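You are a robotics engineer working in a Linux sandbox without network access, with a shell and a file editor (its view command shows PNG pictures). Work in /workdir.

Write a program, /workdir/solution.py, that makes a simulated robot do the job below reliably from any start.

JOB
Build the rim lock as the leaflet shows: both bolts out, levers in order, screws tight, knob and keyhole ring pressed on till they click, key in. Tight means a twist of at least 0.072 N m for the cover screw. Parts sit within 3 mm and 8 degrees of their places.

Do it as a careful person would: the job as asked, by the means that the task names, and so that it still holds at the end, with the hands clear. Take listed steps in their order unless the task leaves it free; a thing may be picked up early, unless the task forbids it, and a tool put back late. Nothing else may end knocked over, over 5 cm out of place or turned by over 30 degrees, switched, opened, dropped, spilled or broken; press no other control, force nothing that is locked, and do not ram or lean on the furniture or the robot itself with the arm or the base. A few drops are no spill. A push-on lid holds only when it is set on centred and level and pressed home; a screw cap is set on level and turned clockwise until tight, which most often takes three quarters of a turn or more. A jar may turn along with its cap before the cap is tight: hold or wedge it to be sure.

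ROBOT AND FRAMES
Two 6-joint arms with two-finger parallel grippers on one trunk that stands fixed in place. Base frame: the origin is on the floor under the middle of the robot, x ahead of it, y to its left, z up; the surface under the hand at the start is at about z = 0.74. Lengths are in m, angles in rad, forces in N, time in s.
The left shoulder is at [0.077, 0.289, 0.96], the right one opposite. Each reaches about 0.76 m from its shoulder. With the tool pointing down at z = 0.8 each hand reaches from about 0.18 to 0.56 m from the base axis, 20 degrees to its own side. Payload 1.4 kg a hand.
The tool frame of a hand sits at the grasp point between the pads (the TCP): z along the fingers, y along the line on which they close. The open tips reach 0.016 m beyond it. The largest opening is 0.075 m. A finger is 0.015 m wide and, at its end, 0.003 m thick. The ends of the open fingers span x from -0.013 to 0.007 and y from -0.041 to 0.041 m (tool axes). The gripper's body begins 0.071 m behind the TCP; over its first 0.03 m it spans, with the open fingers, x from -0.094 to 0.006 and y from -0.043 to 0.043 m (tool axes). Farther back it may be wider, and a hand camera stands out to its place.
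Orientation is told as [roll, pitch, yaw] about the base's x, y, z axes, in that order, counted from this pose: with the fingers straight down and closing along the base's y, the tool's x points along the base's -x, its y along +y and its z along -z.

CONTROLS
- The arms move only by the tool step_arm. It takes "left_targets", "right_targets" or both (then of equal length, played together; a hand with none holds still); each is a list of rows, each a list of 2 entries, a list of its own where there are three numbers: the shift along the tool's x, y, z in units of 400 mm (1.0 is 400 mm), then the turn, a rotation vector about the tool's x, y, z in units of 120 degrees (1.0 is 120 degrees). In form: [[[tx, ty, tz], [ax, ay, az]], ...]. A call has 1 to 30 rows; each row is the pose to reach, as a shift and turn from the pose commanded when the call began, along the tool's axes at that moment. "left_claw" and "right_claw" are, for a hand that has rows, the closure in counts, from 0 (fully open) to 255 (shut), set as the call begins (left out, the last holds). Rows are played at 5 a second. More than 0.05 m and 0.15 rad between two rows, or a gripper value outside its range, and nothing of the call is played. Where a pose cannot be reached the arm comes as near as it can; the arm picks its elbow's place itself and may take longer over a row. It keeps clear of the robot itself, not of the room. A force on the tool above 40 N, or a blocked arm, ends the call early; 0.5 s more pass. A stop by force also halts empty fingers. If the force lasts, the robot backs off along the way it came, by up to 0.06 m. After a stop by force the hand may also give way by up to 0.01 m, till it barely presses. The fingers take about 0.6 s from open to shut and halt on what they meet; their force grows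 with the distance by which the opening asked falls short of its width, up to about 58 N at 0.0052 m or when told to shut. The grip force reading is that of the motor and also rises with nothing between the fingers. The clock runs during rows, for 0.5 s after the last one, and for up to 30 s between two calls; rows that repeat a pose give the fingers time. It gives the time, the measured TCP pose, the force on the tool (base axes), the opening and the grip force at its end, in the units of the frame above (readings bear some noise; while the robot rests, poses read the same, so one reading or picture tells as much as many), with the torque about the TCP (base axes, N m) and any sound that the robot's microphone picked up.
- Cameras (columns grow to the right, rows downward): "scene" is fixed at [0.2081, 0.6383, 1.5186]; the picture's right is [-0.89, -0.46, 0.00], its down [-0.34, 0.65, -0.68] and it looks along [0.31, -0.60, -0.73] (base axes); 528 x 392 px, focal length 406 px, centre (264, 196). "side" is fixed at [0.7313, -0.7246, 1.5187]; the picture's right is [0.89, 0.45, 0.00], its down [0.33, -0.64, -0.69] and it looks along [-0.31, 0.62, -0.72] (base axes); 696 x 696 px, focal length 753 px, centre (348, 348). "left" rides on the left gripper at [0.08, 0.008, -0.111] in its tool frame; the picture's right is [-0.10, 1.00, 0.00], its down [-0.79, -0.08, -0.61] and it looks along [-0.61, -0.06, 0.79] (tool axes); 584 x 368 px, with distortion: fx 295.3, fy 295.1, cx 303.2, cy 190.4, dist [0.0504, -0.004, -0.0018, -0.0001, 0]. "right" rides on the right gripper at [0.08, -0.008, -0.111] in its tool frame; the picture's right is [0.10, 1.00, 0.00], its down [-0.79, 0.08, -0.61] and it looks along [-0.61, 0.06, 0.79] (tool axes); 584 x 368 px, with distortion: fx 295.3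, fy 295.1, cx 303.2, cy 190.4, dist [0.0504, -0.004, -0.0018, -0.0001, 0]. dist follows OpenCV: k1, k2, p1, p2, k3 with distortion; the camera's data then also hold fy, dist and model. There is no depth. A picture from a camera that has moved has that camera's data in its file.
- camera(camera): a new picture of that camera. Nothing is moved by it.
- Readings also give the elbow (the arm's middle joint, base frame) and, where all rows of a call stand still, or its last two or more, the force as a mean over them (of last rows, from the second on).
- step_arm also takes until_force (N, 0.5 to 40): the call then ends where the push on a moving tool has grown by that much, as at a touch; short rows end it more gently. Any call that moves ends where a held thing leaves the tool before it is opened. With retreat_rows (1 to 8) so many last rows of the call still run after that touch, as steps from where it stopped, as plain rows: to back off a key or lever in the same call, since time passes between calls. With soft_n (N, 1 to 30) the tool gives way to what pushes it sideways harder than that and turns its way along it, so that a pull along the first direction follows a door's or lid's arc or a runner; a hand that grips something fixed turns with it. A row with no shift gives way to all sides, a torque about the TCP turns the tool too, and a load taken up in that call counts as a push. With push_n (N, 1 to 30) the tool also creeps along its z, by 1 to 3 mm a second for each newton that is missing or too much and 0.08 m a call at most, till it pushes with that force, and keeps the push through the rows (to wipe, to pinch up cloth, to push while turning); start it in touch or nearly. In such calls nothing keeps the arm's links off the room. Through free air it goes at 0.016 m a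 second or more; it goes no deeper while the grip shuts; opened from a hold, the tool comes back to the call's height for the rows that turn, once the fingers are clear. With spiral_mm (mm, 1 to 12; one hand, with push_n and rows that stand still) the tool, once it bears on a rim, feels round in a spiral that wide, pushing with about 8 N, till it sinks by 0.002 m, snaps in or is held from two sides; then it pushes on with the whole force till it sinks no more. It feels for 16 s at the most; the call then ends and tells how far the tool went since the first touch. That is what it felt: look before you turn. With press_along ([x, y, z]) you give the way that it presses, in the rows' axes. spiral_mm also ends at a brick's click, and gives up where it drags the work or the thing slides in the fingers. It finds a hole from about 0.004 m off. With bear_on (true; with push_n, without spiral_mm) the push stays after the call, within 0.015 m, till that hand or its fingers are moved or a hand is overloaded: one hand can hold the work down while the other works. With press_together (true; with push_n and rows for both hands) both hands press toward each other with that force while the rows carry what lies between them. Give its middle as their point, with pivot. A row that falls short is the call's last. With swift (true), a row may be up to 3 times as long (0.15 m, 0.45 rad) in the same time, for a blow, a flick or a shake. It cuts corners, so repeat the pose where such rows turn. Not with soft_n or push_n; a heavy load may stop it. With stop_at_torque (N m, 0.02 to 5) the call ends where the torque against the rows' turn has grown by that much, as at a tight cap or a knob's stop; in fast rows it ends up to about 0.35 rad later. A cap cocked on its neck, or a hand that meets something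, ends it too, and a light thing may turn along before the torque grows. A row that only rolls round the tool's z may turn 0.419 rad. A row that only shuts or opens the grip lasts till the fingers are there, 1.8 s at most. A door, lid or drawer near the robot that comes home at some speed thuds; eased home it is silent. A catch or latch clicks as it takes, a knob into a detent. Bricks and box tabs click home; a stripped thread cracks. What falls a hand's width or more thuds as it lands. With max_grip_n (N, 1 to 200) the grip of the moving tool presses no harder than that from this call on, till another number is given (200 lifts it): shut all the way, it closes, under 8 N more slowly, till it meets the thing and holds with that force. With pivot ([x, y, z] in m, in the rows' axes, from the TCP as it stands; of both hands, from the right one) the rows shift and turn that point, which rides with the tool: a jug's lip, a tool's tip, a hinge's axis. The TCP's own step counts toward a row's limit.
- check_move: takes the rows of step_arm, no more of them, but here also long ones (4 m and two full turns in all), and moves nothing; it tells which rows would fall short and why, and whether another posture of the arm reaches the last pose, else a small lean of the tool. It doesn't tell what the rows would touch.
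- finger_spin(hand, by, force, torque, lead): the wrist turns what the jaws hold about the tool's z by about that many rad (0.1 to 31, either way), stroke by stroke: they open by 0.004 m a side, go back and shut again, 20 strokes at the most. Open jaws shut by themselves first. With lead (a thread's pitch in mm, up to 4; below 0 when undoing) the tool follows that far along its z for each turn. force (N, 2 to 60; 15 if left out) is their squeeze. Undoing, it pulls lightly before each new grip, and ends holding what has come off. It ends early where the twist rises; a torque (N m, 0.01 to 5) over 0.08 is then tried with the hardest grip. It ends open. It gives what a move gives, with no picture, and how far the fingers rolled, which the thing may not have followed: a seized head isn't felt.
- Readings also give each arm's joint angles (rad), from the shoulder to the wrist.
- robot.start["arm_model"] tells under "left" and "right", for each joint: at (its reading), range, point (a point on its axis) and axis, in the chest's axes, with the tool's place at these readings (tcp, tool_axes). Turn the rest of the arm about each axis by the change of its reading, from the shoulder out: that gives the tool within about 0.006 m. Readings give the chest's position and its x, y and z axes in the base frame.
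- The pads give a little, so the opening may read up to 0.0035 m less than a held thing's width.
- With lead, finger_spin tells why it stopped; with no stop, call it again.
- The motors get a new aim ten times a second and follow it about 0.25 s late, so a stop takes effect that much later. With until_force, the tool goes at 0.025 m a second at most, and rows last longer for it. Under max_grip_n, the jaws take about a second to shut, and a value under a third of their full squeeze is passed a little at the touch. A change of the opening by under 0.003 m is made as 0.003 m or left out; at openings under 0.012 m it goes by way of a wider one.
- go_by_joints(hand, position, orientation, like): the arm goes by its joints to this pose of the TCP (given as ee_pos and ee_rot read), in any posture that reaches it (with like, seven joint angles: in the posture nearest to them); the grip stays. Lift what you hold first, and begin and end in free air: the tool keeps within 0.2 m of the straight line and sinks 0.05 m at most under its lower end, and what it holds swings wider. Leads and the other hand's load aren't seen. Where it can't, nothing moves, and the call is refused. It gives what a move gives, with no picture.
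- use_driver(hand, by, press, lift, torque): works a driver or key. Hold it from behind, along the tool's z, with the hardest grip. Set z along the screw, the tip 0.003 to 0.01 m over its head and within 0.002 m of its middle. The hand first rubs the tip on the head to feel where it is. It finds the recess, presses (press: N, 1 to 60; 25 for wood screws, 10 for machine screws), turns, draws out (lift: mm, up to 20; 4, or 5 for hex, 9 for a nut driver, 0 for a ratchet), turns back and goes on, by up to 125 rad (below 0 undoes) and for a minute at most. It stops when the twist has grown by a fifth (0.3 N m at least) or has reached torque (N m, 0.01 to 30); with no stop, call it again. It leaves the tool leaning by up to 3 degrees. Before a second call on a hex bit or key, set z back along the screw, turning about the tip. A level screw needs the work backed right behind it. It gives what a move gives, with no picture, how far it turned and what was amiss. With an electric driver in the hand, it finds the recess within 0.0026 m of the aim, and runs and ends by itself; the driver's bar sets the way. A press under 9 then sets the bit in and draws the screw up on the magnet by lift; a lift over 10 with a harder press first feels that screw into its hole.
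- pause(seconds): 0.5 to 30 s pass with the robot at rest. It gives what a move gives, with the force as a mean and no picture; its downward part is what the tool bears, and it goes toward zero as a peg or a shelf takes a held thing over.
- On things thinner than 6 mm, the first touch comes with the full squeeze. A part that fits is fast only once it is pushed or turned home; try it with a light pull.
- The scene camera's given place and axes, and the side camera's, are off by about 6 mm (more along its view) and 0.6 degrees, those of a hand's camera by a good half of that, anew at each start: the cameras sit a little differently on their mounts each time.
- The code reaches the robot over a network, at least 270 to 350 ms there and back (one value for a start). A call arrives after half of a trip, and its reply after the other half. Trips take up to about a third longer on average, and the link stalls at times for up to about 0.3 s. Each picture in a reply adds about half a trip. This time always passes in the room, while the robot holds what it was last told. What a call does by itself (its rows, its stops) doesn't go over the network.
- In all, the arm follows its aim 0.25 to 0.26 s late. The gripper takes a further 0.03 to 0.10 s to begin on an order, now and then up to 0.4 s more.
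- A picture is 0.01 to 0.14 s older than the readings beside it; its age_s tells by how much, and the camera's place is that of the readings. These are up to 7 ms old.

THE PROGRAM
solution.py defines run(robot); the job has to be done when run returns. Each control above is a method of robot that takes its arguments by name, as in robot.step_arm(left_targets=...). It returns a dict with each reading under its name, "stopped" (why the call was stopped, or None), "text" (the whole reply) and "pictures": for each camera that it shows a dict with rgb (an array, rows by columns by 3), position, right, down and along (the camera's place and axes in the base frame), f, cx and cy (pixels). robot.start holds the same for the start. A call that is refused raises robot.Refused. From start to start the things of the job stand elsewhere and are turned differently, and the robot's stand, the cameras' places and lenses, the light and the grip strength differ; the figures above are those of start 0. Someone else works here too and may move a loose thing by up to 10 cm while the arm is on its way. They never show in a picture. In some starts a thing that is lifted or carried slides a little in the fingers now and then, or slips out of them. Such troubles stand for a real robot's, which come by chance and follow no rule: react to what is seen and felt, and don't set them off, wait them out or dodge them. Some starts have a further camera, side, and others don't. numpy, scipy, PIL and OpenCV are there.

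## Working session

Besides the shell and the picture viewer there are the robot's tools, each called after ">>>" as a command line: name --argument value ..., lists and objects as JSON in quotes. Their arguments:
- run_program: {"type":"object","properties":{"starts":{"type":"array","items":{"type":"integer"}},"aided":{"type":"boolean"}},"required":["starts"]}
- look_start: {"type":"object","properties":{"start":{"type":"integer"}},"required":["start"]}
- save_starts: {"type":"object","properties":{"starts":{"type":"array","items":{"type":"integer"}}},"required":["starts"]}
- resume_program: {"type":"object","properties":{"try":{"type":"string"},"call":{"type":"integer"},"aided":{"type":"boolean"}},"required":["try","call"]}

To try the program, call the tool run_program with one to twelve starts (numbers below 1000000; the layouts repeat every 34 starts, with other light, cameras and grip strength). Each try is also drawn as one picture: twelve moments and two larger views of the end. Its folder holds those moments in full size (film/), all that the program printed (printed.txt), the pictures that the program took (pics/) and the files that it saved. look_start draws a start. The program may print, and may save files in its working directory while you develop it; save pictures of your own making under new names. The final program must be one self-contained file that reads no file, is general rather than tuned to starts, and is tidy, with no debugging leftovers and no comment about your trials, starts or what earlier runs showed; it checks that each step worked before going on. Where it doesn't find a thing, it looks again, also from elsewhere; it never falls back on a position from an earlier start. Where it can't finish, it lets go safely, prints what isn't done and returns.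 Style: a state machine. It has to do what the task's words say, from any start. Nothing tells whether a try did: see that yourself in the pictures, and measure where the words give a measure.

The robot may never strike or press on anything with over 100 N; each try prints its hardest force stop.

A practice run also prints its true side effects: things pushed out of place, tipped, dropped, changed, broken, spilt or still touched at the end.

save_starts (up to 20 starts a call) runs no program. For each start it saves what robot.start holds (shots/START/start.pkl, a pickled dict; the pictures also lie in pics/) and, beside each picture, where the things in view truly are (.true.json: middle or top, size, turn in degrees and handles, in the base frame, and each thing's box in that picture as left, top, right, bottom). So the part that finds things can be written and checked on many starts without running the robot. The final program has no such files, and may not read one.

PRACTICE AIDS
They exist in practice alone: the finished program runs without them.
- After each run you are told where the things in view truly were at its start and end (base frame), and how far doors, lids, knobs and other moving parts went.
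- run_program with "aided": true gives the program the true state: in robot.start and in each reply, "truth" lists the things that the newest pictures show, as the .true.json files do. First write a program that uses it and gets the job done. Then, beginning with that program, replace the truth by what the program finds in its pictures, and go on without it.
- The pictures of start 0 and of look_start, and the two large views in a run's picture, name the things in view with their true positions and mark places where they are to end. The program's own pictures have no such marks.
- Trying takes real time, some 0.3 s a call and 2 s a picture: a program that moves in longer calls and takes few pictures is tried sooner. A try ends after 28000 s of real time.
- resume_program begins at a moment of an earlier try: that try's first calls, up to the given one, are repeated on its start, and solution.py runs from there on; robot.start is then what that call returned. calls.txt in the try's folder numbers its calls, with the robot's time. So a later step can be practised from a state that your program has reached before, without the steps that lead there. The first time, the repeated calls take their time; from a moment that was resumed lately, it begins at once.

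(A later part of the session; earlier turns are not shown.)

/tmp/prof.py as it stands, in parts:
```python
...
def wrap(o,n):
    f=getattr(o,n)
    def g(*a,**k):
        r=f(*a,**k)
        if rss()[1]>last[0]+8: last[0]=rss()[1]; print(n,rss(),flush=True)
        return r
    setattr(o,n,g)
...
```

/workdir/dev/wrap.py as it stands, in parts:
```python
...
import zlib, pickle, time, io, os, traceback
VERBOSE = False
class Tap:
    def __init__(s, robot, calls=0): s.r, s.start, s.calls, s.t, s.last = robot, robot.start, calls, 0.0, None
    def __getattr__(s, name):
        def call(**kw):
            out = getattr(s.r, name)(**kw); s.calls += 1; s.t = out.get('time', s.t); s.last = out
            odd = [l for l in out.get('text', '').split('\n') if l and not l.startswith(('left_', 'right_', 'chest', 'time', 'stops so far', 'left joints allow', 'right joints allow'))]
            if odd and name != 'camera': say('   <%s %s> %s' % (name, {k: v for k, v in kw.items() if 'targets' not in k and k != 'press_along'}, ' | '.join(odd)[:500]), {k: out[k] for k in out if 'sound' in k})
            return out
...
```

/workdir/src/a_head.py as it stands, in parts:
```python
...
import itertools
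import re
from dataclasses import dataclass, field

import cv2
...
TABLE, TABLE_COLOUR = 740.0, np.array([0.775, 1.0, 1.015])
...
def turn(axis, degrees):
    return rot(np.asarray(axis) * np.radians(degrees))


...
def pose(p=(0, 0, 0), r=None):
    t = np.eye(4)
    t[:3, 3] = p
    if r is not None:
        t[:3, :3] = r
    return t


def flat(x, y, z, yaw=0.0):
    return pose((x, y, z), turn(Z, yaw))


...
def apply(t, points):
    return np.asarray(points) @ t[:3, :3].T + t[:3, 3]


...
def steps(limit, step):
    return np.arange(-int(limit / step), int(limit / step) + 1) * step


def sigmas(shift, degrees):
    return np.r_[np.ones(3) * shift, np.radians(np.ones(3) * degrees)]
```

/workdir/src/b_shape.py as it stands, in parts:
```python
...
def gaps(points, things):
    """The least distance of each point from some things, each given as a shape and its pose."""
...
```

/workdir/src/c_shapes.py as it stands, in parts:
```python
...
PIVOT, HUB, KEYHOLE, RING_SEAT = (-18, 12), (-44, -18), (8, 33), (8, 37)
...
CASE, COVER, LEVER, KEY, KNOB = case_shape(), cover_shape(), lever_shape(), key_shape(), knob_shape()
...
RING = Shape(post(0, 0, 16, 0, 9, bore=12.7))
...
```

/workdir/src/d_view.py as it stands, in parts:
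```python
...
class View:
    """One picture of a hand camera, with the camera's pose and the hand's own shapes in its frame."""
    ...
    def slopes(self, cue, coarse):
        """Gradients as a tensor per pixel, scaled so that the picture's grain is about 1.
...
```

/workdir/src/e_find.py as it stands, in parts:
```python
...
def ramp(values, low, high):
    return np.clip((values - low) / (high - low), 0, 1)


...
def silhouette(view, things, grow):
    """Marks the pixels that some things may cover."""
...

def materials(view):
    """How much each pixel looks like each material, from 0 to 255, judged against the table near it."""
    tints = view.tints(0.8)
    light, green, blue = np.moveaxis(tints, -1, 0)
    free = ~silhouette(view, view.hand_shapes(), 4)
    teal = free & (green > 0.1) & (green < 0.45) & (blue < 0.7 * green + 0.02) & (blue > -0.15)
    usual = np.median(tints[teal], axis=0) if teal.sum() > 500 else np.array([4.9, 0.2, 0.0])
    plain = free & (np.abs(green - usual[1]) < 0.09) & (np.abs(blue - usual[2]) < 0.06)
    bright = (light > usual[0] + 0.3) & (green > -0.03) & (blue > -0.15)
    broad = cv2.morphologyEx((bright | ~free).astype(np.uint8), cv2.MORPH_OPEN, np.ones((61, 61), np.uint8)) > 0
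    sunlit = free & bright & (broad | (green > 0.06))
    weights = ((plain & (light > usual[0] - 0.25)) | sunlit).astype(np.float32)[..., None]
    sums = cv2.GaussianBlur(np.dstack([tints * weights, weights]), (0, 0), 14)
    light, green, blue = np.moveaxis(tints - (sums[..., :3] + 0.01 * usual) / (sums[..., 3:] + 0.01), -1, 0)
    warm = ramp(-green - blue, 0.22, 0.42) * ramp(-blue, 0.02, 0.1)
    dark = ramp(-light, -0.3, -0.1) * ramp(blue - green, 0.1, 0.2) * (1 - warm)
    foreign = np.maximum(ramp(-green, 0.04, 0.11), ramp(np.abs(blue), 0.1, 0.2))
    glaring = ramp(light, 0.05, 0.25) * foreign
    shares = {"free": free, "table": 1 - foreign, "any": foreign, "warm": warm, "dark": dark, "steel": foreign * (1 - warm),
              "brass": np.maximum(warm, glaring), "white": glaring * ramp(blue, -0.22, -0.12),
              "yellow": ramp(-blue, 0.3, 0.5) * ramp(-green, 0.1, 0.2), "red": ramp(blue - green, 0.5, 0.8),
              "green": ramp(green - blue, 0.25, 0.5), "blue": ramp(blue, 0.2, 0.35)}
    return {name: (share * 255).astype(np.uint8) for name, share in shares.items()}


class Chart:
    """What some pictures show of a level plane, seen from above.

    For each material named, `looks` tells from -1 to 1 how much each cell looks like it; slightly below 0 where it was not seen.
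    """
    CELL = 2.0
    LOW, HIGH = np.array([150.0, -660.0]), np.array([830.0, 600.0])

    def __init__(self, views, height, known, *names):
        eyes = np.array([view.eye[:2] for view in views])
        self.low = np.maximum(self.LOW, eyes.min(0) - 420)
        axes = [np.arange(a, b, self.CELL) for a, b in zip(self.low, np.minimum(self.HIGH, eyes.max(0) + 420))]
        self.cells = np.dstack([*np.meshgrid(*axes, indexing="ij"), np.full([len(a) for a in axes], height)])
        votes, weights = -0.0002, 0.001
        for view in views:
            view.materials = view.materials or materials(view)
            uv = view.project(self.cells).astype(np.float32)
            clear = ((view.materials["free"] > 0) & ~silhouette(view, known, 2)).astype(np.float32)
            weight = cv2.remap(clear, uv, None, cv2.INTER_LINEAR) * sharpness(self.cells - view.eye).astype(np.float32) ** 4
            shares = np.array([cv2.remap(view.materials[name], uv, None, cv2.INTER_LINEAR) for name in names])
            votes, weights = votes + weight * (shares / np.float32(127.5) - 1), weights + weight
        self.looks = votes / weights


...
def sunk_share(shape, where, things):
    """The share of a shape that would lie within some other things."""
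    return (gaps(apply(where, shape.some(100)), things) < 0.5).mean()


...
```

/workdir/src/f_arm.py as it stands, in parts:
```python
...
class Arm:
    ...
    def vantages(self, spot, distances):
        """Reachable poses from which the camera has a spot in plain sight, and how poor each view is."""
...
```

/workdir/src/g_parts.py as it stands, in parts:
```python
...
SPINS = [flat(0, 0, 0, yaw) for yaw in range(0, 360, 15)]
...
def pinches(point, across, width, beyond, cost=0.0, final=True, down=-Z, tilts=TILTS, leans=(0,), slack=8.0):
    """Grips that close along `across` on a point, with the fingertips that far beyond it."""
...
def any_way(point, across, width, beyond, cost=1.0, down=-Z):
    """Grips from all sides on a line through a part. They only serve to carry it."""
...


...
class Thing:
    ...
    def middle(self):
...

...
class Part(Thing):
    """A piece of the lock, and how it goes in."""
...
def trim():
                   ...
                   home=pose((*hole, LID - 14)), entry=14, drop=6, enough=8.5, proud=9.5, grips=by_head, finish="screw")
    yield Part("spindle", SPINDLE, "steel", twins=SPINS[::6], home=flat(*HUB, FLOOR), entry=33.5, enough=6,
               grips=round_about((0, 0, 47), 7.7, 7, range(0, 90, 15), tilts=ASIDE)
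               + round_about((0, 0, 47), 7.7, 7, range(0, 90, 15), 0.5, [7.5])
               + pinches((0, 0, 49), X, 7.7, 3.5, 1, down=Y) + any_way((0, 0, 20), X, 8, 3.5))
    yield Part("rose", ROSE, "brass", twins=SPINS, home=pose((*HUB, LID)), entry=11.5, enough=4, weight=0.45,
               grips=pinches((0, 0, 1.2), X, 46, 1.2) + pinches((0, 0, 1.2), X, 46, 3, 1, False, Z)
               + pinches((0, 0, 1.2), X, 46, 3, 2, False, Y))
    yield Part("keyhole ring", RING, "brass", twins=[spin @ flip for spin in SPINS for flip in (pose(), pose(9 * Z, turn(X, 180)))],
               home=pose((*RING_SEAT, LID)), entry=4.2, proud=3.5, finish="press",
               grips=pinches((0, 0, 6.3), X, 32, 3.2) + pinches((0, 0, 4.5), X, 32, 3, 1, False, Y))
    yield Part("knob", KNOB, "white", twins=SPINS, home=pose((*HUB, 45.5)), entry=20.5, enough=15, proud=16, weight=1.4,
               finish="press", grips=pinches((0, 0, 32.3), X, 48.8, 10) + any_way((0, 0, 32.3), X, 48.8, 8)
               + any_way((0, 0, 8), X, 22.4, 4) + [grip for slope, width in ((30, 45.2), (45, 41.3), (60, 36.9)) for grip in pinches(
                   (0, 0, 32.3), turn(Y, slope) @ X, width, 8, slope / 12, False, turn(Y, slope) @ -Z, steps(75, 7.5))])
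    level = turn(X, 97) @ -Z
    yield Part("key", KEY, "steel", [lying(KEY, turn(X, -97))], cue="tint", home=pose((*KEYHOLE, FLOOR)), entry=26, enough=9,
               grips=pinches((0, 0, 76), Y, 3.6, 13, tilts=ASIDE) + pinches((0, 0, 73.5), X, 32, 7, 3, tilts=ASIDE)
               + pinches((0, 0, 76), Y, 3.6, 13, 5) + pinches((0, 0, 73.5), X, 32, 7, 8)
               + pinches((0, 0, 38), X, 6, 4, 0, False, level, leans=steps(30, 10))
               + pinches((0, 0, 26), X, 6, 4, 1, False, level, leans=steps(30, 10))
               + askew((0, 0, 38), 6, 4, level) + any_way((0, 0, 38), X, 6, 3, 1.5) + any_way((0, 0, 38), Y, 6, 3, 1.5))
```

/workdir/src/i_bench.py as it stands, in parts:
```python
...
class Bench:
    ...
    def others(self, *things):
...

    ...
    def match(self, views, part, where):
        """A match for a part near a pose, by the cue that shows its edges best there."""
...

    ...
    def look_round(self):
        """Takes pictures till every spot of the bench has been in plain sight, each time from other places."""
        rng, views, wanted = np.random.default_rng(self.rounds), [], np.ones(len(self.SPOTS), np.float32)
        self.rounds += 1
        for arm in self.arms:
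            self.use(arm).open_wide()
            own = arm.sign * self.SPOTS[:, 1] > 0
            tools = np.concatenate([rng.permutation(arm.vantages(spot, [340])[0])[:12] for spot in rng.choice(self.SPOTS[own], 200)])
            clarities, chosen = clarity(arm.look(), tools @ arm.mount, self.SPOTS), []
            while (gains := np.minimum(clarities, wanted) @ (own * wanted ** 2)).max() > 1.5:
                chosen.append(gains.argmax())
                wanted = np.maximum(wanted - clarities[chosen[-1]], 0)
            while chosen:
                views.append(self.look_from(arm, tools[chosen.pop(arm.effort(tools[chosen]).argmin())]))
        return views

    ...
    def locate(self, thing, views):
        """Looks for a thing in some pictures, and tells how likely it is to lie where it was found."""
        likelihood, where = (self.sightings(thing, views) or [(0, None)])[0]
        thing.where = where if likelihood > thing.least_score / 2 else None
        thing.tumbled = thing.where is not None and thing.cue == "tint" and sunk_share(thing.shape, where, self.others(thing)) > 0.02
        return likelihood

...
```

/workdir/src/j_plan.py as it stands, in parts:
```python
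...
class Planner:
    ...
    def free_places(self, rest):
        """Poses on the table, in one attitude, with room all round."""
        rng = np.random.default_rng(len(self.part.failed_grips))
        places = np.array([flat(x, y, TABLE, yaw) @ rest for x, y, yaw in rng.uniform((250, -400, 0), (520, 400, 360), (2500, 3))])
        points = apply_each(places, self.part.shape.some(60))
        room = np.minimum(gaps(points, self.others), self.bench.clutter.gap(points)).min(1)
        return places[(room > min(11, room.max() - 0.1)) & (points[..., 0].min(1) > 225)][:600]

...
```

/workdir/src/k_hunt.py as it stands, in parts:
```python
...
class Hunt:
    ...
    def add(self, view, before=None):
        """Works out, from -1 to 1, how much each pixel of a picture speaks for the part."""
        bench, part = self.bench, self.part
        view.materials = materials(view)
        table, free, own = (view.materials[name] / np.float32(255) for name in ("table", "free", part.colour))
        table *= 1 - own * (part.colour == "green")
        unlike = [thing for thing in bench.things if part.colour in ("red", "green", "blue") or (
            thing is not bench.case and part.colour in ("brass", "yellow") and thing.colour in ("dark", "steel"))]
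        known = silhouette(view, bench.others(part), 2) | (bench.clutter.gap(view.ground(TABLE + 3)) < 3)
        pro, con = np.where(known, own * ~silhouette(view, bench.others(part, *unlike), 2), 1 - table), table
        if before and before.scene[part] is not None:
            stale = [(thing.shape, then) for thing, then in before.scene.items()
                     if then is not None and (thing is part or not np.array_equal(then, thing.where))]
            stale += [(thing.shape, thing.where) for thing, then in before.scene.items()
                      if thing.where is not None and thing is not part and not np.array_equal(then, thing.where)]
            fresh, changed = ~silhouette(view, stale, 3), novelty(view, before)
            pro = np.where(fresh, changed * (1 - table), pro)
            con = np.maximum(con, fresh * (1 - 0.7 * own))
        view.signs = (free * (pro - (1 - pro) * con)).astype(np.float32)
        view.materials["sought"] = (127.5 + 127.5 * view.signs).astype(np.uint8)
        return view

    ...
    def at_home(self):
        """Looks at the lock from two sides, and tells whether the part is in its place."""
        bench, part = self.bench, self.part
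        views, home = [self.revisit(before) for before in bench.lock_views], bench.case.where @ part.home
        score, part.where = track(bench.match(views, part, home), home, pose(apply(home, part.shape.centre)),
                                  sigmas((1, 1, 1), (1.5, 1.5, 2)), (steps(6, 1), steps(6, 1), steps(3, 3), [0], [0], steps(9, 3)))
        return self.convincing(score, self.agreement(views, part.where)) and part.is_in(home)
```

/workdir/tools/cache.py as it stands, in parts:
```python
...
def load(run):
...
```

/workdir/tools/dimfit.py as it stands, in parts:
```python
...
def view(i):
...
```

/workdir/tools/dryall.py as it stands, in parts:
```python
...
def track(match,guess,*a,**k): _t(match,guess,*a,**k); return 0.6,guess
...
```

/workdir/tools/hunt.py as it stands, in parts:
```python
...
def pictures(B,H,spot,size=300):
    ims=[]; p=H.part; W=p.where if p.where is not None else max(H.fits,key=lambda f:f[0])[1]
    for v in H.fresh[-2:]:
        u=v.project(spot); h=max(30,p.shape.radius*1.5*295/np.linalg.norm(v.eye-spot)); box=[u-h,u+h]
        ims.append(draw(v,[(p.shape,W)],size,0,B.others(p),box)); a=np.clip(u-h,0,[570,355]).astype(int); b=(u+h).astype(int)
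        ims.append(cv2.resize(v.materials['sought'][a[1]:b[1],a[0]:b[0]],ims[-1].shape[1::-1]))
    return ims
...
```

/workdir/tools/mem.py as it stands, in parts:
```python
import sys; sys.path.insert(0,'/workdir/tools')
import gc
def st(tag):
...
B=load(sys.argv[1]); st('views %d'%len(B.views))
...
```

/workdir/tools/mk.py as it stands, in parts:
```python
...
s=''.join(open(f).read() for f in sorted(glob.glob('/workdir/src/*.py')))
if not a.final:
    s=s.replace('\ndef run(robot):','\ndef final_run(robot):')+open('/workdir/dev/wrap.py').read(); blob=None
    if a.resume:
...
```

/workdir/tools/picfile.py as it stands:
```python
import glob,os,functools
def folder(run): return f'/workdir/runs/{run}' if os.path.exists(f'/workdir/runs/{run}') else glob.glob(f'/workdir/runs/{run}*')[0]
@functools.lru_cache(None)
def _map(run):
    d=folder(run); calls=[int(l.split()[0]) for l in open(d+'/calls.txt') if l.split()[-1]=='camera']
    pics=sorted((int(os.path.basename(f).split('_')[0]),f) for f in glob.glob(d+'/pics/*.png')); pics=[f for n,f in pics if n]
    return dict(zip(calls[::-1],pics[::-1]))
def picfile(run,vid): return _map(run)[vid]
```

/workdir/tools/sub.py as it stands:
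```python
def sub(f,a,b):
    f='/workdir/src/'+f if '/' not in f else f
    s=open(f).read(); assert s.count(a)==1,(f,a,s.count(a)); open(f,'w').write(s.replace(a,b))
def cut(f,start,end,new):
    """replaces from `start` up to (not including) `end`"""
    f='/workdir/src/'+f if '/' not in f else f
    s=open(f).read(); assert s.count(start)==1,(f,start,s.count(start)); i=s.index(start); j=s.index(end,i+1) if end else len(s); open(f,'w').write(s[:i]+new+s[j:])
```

```bash
cd /workdir && cat > /tmp/e4.py <<'EOF'
import sys; sys.path.insert(0,'/workdir/tools')
from sub import *
sub('a_head.py','import re\n','import re\nimport zlib\n')
sub('e_find.py','''def materials(view):
    """How much each pixel looks like each material, from 0 to 255, judged against the table near it."""''','''class Masks:
    """Pictures with values from 0 to 1, by name. They are kept packed, since there are many."""

    def __init__(self, **masks):
        self.packed = {}
        for name, mask in masks.items():
            self[name] = mask

    def __setitem__(self, name, mask):
        self.packed[name] = zlib.compress((mask * 255).astype(np.uint8).tobytes(), 1), mask.shape

    def __getitem__(self, name):
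        data, shape = self.packed[name]
        return np.frombuffer(zlib.decompress(data), np.uint8).reshape(shape) / np.float32(255)


def materials(view):
    """How much each pixel looks like each material, judged against the table near it."""''')
cut('e_find.py','''    shares = {"free": free''','''

class Chart:''','''    return Masks(free=free, table=1 - foreign, any=foreign, warm=warm, dark=dark, steel=foreign * (1 - warm),
                 brass=np.maximum(warm, glaring), white=glaring * ramp(blue, -0.22, -0.12),
                 yellow=ramp(-blue, 0.3, 0.5) * ramp(-green, 0.1, 0.2), red=ramp(blue - green, 0.5, 0.8),
                 green=ramp(green - blue, 0.25, 0.5), blue=ramp(blue, 0.2, 0.35))
''')
sub('e_find.py','''            clear = ((view.materials["free"] > 0) & ~silhouette(view, known, 2)).astype(np.float32)''','''            clear = view.materials["free"] * ~silhouette(view, known, 2)''')
sub('e_find.py','''weight * (shares / np.float32(127.5) - 1)''','''weight * (2 * shares - 1)''')
sub('k_hunt.py','''(view.materials[name] / np.float32(255) for name in''','''(view.materials[name] for name in''')
sub('k_hunt.py','''(127.5 + 127.5 * view.signs).astype(np.uint8)''','''(1 + view.signs) / 2''')
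sub('/workdir/tools/hunt.py',"v.materials['sought'][","(v.materials['sought']*255).astype(np.uint8)[")
EOF
python3 /tmp/e4.py; python3 tools/mk.py >/dev/null; head -8 tools/offline.py; time OMP_NUM_THREADS=1 timeout 500 python3 tools/mem.py 046_start120
```

```text
from lib import *
from truth import truth
class R: pass
NAMES={'deadbolt':'brass deadbolt','latch':'bevelled brass bolt','follower':'brass follower','spring':'latch spring','cover':'black lock cover','first screw':'cover screw','second screw':'cover screw','spindle':'square spindle','rose':'brass knob rose','keyhole ring':'brass keyhole ring','knob':'white china knob','key':'long bit key'}
def true_of(n,part):
    nm=NAMES.get(part.name,part.name.replace(' lever',' lock lever'))
    return [np.array(t['centre'])*1000 for t in truth(n%34) if t['name']==nm]
def load(path):
libs                       rss 78 anon 36 file 41 peak 78
import                     rss 140 anon 96 file 43 peak 211
views 58                   rss 189 anon 141 file 47 peak 228
case chart                 rss 257 anon 206 file 51 peak 257
first sightings            rss 294 anon 242 file 52 peak 294
lever rack                 rss 311 anon 259 file 52 peak 311
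spindle stand              rss 315 anon 262 file 52 peak 315
cover                      rss 315 anon 262 file 52 peak 315
latch                      rss 315 anon 262 file 52 peak 315
deadbolt                   rss 315 anon 262 file 52 peak 315
knob                       rss 315 anon 262 file 52 peak 315
red lever                  rss 315 anon 262 file 52 peak 315
yellow lever               rss 315 anon 262 file 52 peak 315
green lever                rss 315 anon 262 file 52 peak 315
blue lever                 rss 315 anon 262 file 52 peak 315
white lever                rss 315 anon 262 file 52 peak 315
rose                       rss 315 anon 262 file 52 peak 315
follower                   rss 315 anon 262 file 52 peak 315
keyhole ring               rss 315 anon 262 file 52 peak 315
calib                      rss 319 anon 266 file 52 peak 319
0.4079950233531516
key                        rss 319 anon 266 file 52 peak 319
0.2869517417794265
spring                     rss 319 anon 266 file 52 peak 319
0.16602639586480888
first screw                rss 319 anon 266 file 52 peak 319
0.1358951656037034
second screw               rss 319 anon 266 file 52 peak 319
clutter                    rss 319 anon 266 file 52 peak 319
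plan first screw           rss 318 anon 265 file 52 peak 319
plan key                   rss 318 anon 265 file 52 peak 318
plan knob                  rss 318 anon 266 file 52 peak 318
plan rose                  rss 318 anon 266 file 52 peak 318
vantages                   rss 318 anon 266 file 52 peak 318
real	1m5.910s
user	1m8.220s
sys	0m0.938s
```

```bash
cd /workdir && cat >> tools/mem.py <<'EOF'
print('masks MB',sum(len(d) for v in B.views for d,_ in v.materials.packed.values())/1e6)
print({k:round((v.voxels.nbytes+v.gaps.nbytes+v.skin.base.nbytes*0 if v.skin.base is not None else v.voxels.nbytes+v.gaps.nbytes)/1e6,1) for k,v in list(globals().items()) if isinstance(v,Shape)})
import ctypes; ctypes.CDLL('libc.so.6').malloc_trim(0); st('trim')
B.views=[]; gc.collect(); View.slopes.cache_clear(); ctypes.CDLL('libc.so.6').malloc_trim(0); st('dropped')
EOF
OMP_NUM_THREADS=1 timeout 500 python3 tools/mem.py 046_start120 | tail -5
```

```text
vantages                   rss 317 anon 265 file 52 peak 317
masks MB 14.339672
{'CASE': 14.3, 'COVER': 4.3, 'LEVER': 0.4, 'KEY': 0.9, 'KNOB': 2.0, 'RACK': 6.4, 'STAND': 2.4, 'DEADBOLT': 1.2, 'LATCH': 1.1, 'FOLLOWER': 0.4, 'SPRING': 0.2, 'SCREW': 0.1, 'SPINDLE': 0.2, 'ROSE': 0.5, 'RING': 0.3, 'DRIVER': 3.8, 'PALM': 6.4}
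trim                       rss 250 anon 198 file 52 peak 317
dropped                    rss 186 anon 133 file 52 peak 250
```

```bash
cd /workdir && python3 - <<'EOF'
import sys; sys.path.insert(0,'/workdir/tools')
from sub import *
sub('/workdir/dev/wrap.py',"""            out = getattr(s.r, name)(**kw); s.calls""","""            _TRIM(0); out = getattr(s.r, name)(**kw); s.calls""")
sub('/workdir/dev/wrap.py',"VERBOSE = False\n","VERBOSE = False\n_TRIM = __import__('ctypes').CDLL('libc.so.6').malloc_trim\n")
EOF
python3 tools/mk.py; cat > tools/steel.py <<'EOF'
import sys; sys.path.insert(0,'/workdir/tools')
from cache import *
for run in sys.argv[1:]:
    B=load(run); out=[]
    for n in ('key','spring','first screw','second screw'): B.named[n].where=None
    for n in ('key','spring','first screw','second screw'):
        p=B.named[n]; l=B.locate(p,B.views); o=B.old[n]
        out.append('%s %.2f %s%s'%(n[:3],l,'None' if p.where is None else ('new%s'%p.middle[:2].round() if o is None else '%.0f'%np.linalg.norm(p.middle-apply(o,p.shape.centre))),' T%.2f'%sunk_share(p.shape,p.where,B.others(p)) if p.tumbled else ''))
    print(run,' | '.join(out),flush=True)
EOF
export OMP_NUM_THREADS=1; (timeout 550 python3 tools/steel.py 046_start119 046_start120 046_start123 046_start125 046_start126 046_start130 046_start132 046_start133 035_start18 035_start23 > /tmp/sa.txt 2>&1 & timeout 550 python3 tools/steel.py 040_start114 040_start115 040_start116 040_start117 040_start118 040_start121 040_start122 044_start127 044_start128 044_start131 > /tmp/sb.txt 2>&1; wait); cat /tmp/sa.txt /tmp/sb.txt
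```

```text
152659
046_start119 key 0.29 2 | spr 0.26 1 | fir 0.21 1 | sec 0.18 2
046_start120 key 0.43 3 | spr 0.27 1 | fir 0.17 1 | sec 0.14 1 T0.13
046_start123 key 0.33 5 | spr 0.22 1 | fir 0.19 1 | sec 0.16 1
046_start125 key 0.19 new[406. -37.] T0.11 | spr 0.23 2 | fir 0.20 1 | sec 0.19 2
046_start126 key 0.37 4 | spr 0.21 0 | fir 0.24 2 | sec 0.13 2
046_start130 key 0.30 3 | spr 0.25 1 | fir 0.23 1 | sec 0.08 4
046_start132 key 0.30 1 | spr 0.37 3 | fir 0.20 2 | sec 0.18 2
046_start133 key 0.25 3 | spr 0.11 0 | fir 0.22 378 | sec 0.21 378
035_start18 key 0.43 1 | spr 0.25 1 | fir 0.19 1 | sec 0.10 523
035_start23 key 0.15 518 T0.17 | spr 0.17 1 | fir 0.22 2 | sec 0.19 2
040_start114 key 0.36 2 | spr 0.20 1 | fir 0.15 1 | sec 0.13 2
040_start115 key 0.30 2 | spr 0.23 303 | fir 0.25 2 | sec 0.14 1
040_start116 key 0.29 2 | spr 0.18 1 | fir 0.23 2 | sec 0.17 1
040_start117 key 0.35 2 | spr 0.26 1 | fir 0.26 421 | sec 0.24 422
040_start118 key 0.37 1 | spr 0.31 2 | fir 0.20 328 | sec 0.17 328
040_start121 key 0.30 1 | spr 0.35 1 | fir 0.25 0 | sec 0.17 1
040_start122 key 0.28 4 | spr 0.33 2 | fir 0.28 2 | sec 0.22 3
Traceback (most recent call last):
  File "/workdir/tools/steel.py", line 4, in <module>
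    B=load(run); out=[]
  File "/workdir/tools/cache.py", line 15, in load
    calls={f:c for c,f in __import__('picfile')._map(run).items()}
                          ~~~~~~~~~~~~~~~~~~~~~~~~~~^^^^^
  File "/workdir/tools/picfile.py", line 5, in _map
    d=folder(run); calls=[int(l.split()[0]) for l in open(d+'/calls.txt') if l.split()[-1]=='camera']
                                                     ~~~~^^^^^^^^^^^^^^^^
FileNotFoundError: [Errno 2] No such file or directory: '/workdir/runs/044_start127/calls.txt'
```

```bash
cd /workdir && awk 'length>130{print FILENAME":"FNR": "length}' src/*.py; python3 tools/mk.py --resume 040_start123 204 && OMP_NUM_THREADS=1 timeout 560 python3 tools/dryall.py 040_start123; grep -c "==" /tmp/dry/log.txt; grep SETBACK /tmp/dry/log.txt | cut -c1-200
```

```text
src/g_parts.py:209: 132
src/g_parts.py:214: 133
src/i_bench.py:83: 133
src/i_bench.py:157: 133
src/j_plan.py:158: 131
src/k_hunt.py:199: 131
1702068
fit: the latch sits badly in the fingers
calls 1119 sim 1683 real 50 fitted 17
max RSS MB 267
119
 459  461.7 SETBACK fit latch Setback('the latch sits badly in the fingers')
```

```bash
cd /workdir && cat > /tmp/e5.py <<'EOF'
import sys; sys.path.insert(0,'/workdir/tools')
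from sub import *
sub('g_parts.py','''    yield Part("keyhole ring", RING, "brass", twins=[spin @ flip for spin in SPINS for flip in (pose(), pose(9 * Z, turn(X, 180)))],
''','''    yield Part("keyhole ring", RING, "brass", twins=SPINS + [spin @ pose(9 * Z, turn(X, 180)) for spin in SPINS],
''')
cut('g_parts.py','''    yield Part("knob"''','''    level = turn(X, 97)''','''    slanting = [grip for slope, width in ((30, 45.2), (45, 41.3), (60, 36.9)) for grip in pinches(
        (0, 0, 32.3), turn(Y, slope) @ X, width, 8, slope / 12, False, turn(Y, slope) @ -Z, steps(75, 7.5))]
    yield Part("knob", KNOB, "white", twins=SPINS, home=pose((*HUB, 45.5)), entry=20.5, enough=15, proud=16, weight=1.4,
               finish="press", grips=pinches((0, 0, 32.3), X, 48.8, 10) + any_way((0, 0, 32.3), X, 48.8, 8)
               + any_way((0, 0, 8), X, 22.4, 4) + slanting)
''')
sub('i_bench.py','''            tools = np.concatenate([rng.permutation(arm.vantages(spot, [340])[0])[:12] for spot in rng.choice(self.SPOTS[own], 200)])
''','''            spots = rng.choice(self.SPOTS[own], 200)
            tools = np.concatenate([rng.permutation(arm.vantages(spot, [340])[0])[:12] for spot in spots])
''')
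sub('i_bench.py','''        thing.where = where if likelihood > thing.least_score / 2 else None
        thing.tumbled = thing.where is not None and thing.cue == "tint" and sunk_share(thing.shape, where, self.others(thing)) > 0.02
''','''        found = likelihood > thing.least_score / 2
        thing.where = where if found else None
        thing.tumbled = found and thing.cue == "tint" and sunk_share(thing.shape, where, self.others(thing)) > 0.02
''')
sub('j_plan.py','''        places = np.array([flat(x, y, TABLE, yaw) @ rest for x, y, yaw in rng.uniform((250, -400, 0), (520, 400, 360), (2500, 3))])
''','''        spots = rng.uniform((250, -400, 0), (520, 400, 360), (2500, 3))
        places = np.array([flat(x, y, TABLE, yaw) @ rest for x, y, yaw in spots])
''')
sub('k_hunt.py','''        score, part.where = track(bench.match(views, part, home), home, pose(apply(home, part.shape.centre)),
                                  sigmas((1, 1, 1), (1.5, 1.5, 2)), (steps(6, 1), steps(6, 1), steps(3, 3), [0], [0], steps(9, 3)))
''','''        slips = steps(6, 1), steps(6, 1), steps(3, 3), [0], [0], steps(9, 3)
        score, part.where = track(bench.match(views, part, home), home, pose(apply(home, part.shape.centre)),
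                                  sigmas((1, 1, 1), (1.5, 1.5, 2)), slips)
''')
EOF
python3 /tmp/e5.py; awk 'length>130{print FILENAME":"FNR": "length}' src/*.py; python3 tools/mk.py --resume 040_start123 204 && OMP_NUM_THREADS=1 timeout 560 python3 tools/dryall.py 040_start123; python3 tools/mk.py; cp -r src bak/src_2345; df -h /workdir | tail -1; du -sh runs
```

```text
1702134
fit: the latch sits badly in the fingers
calls 1119 sim 1683 real 49 fitted 17
max RSS MB 264
152725
/dev/vda        252G  5.0G   77G   7% /
2.9G	runs
```

```bash
cd /workdir && sed -i 's/^VERBOSE = False$/VERBOSE = False; _T0 = time.time()/' dev/wrap.py && python3 tools/mk.py --stop "time.time()-_T0>10000" && tail -3 solution.py
```

```text
152760
RESUME = None
START_STATE = None
STOP = lambda job, state: time.time()-_T0>10000
```

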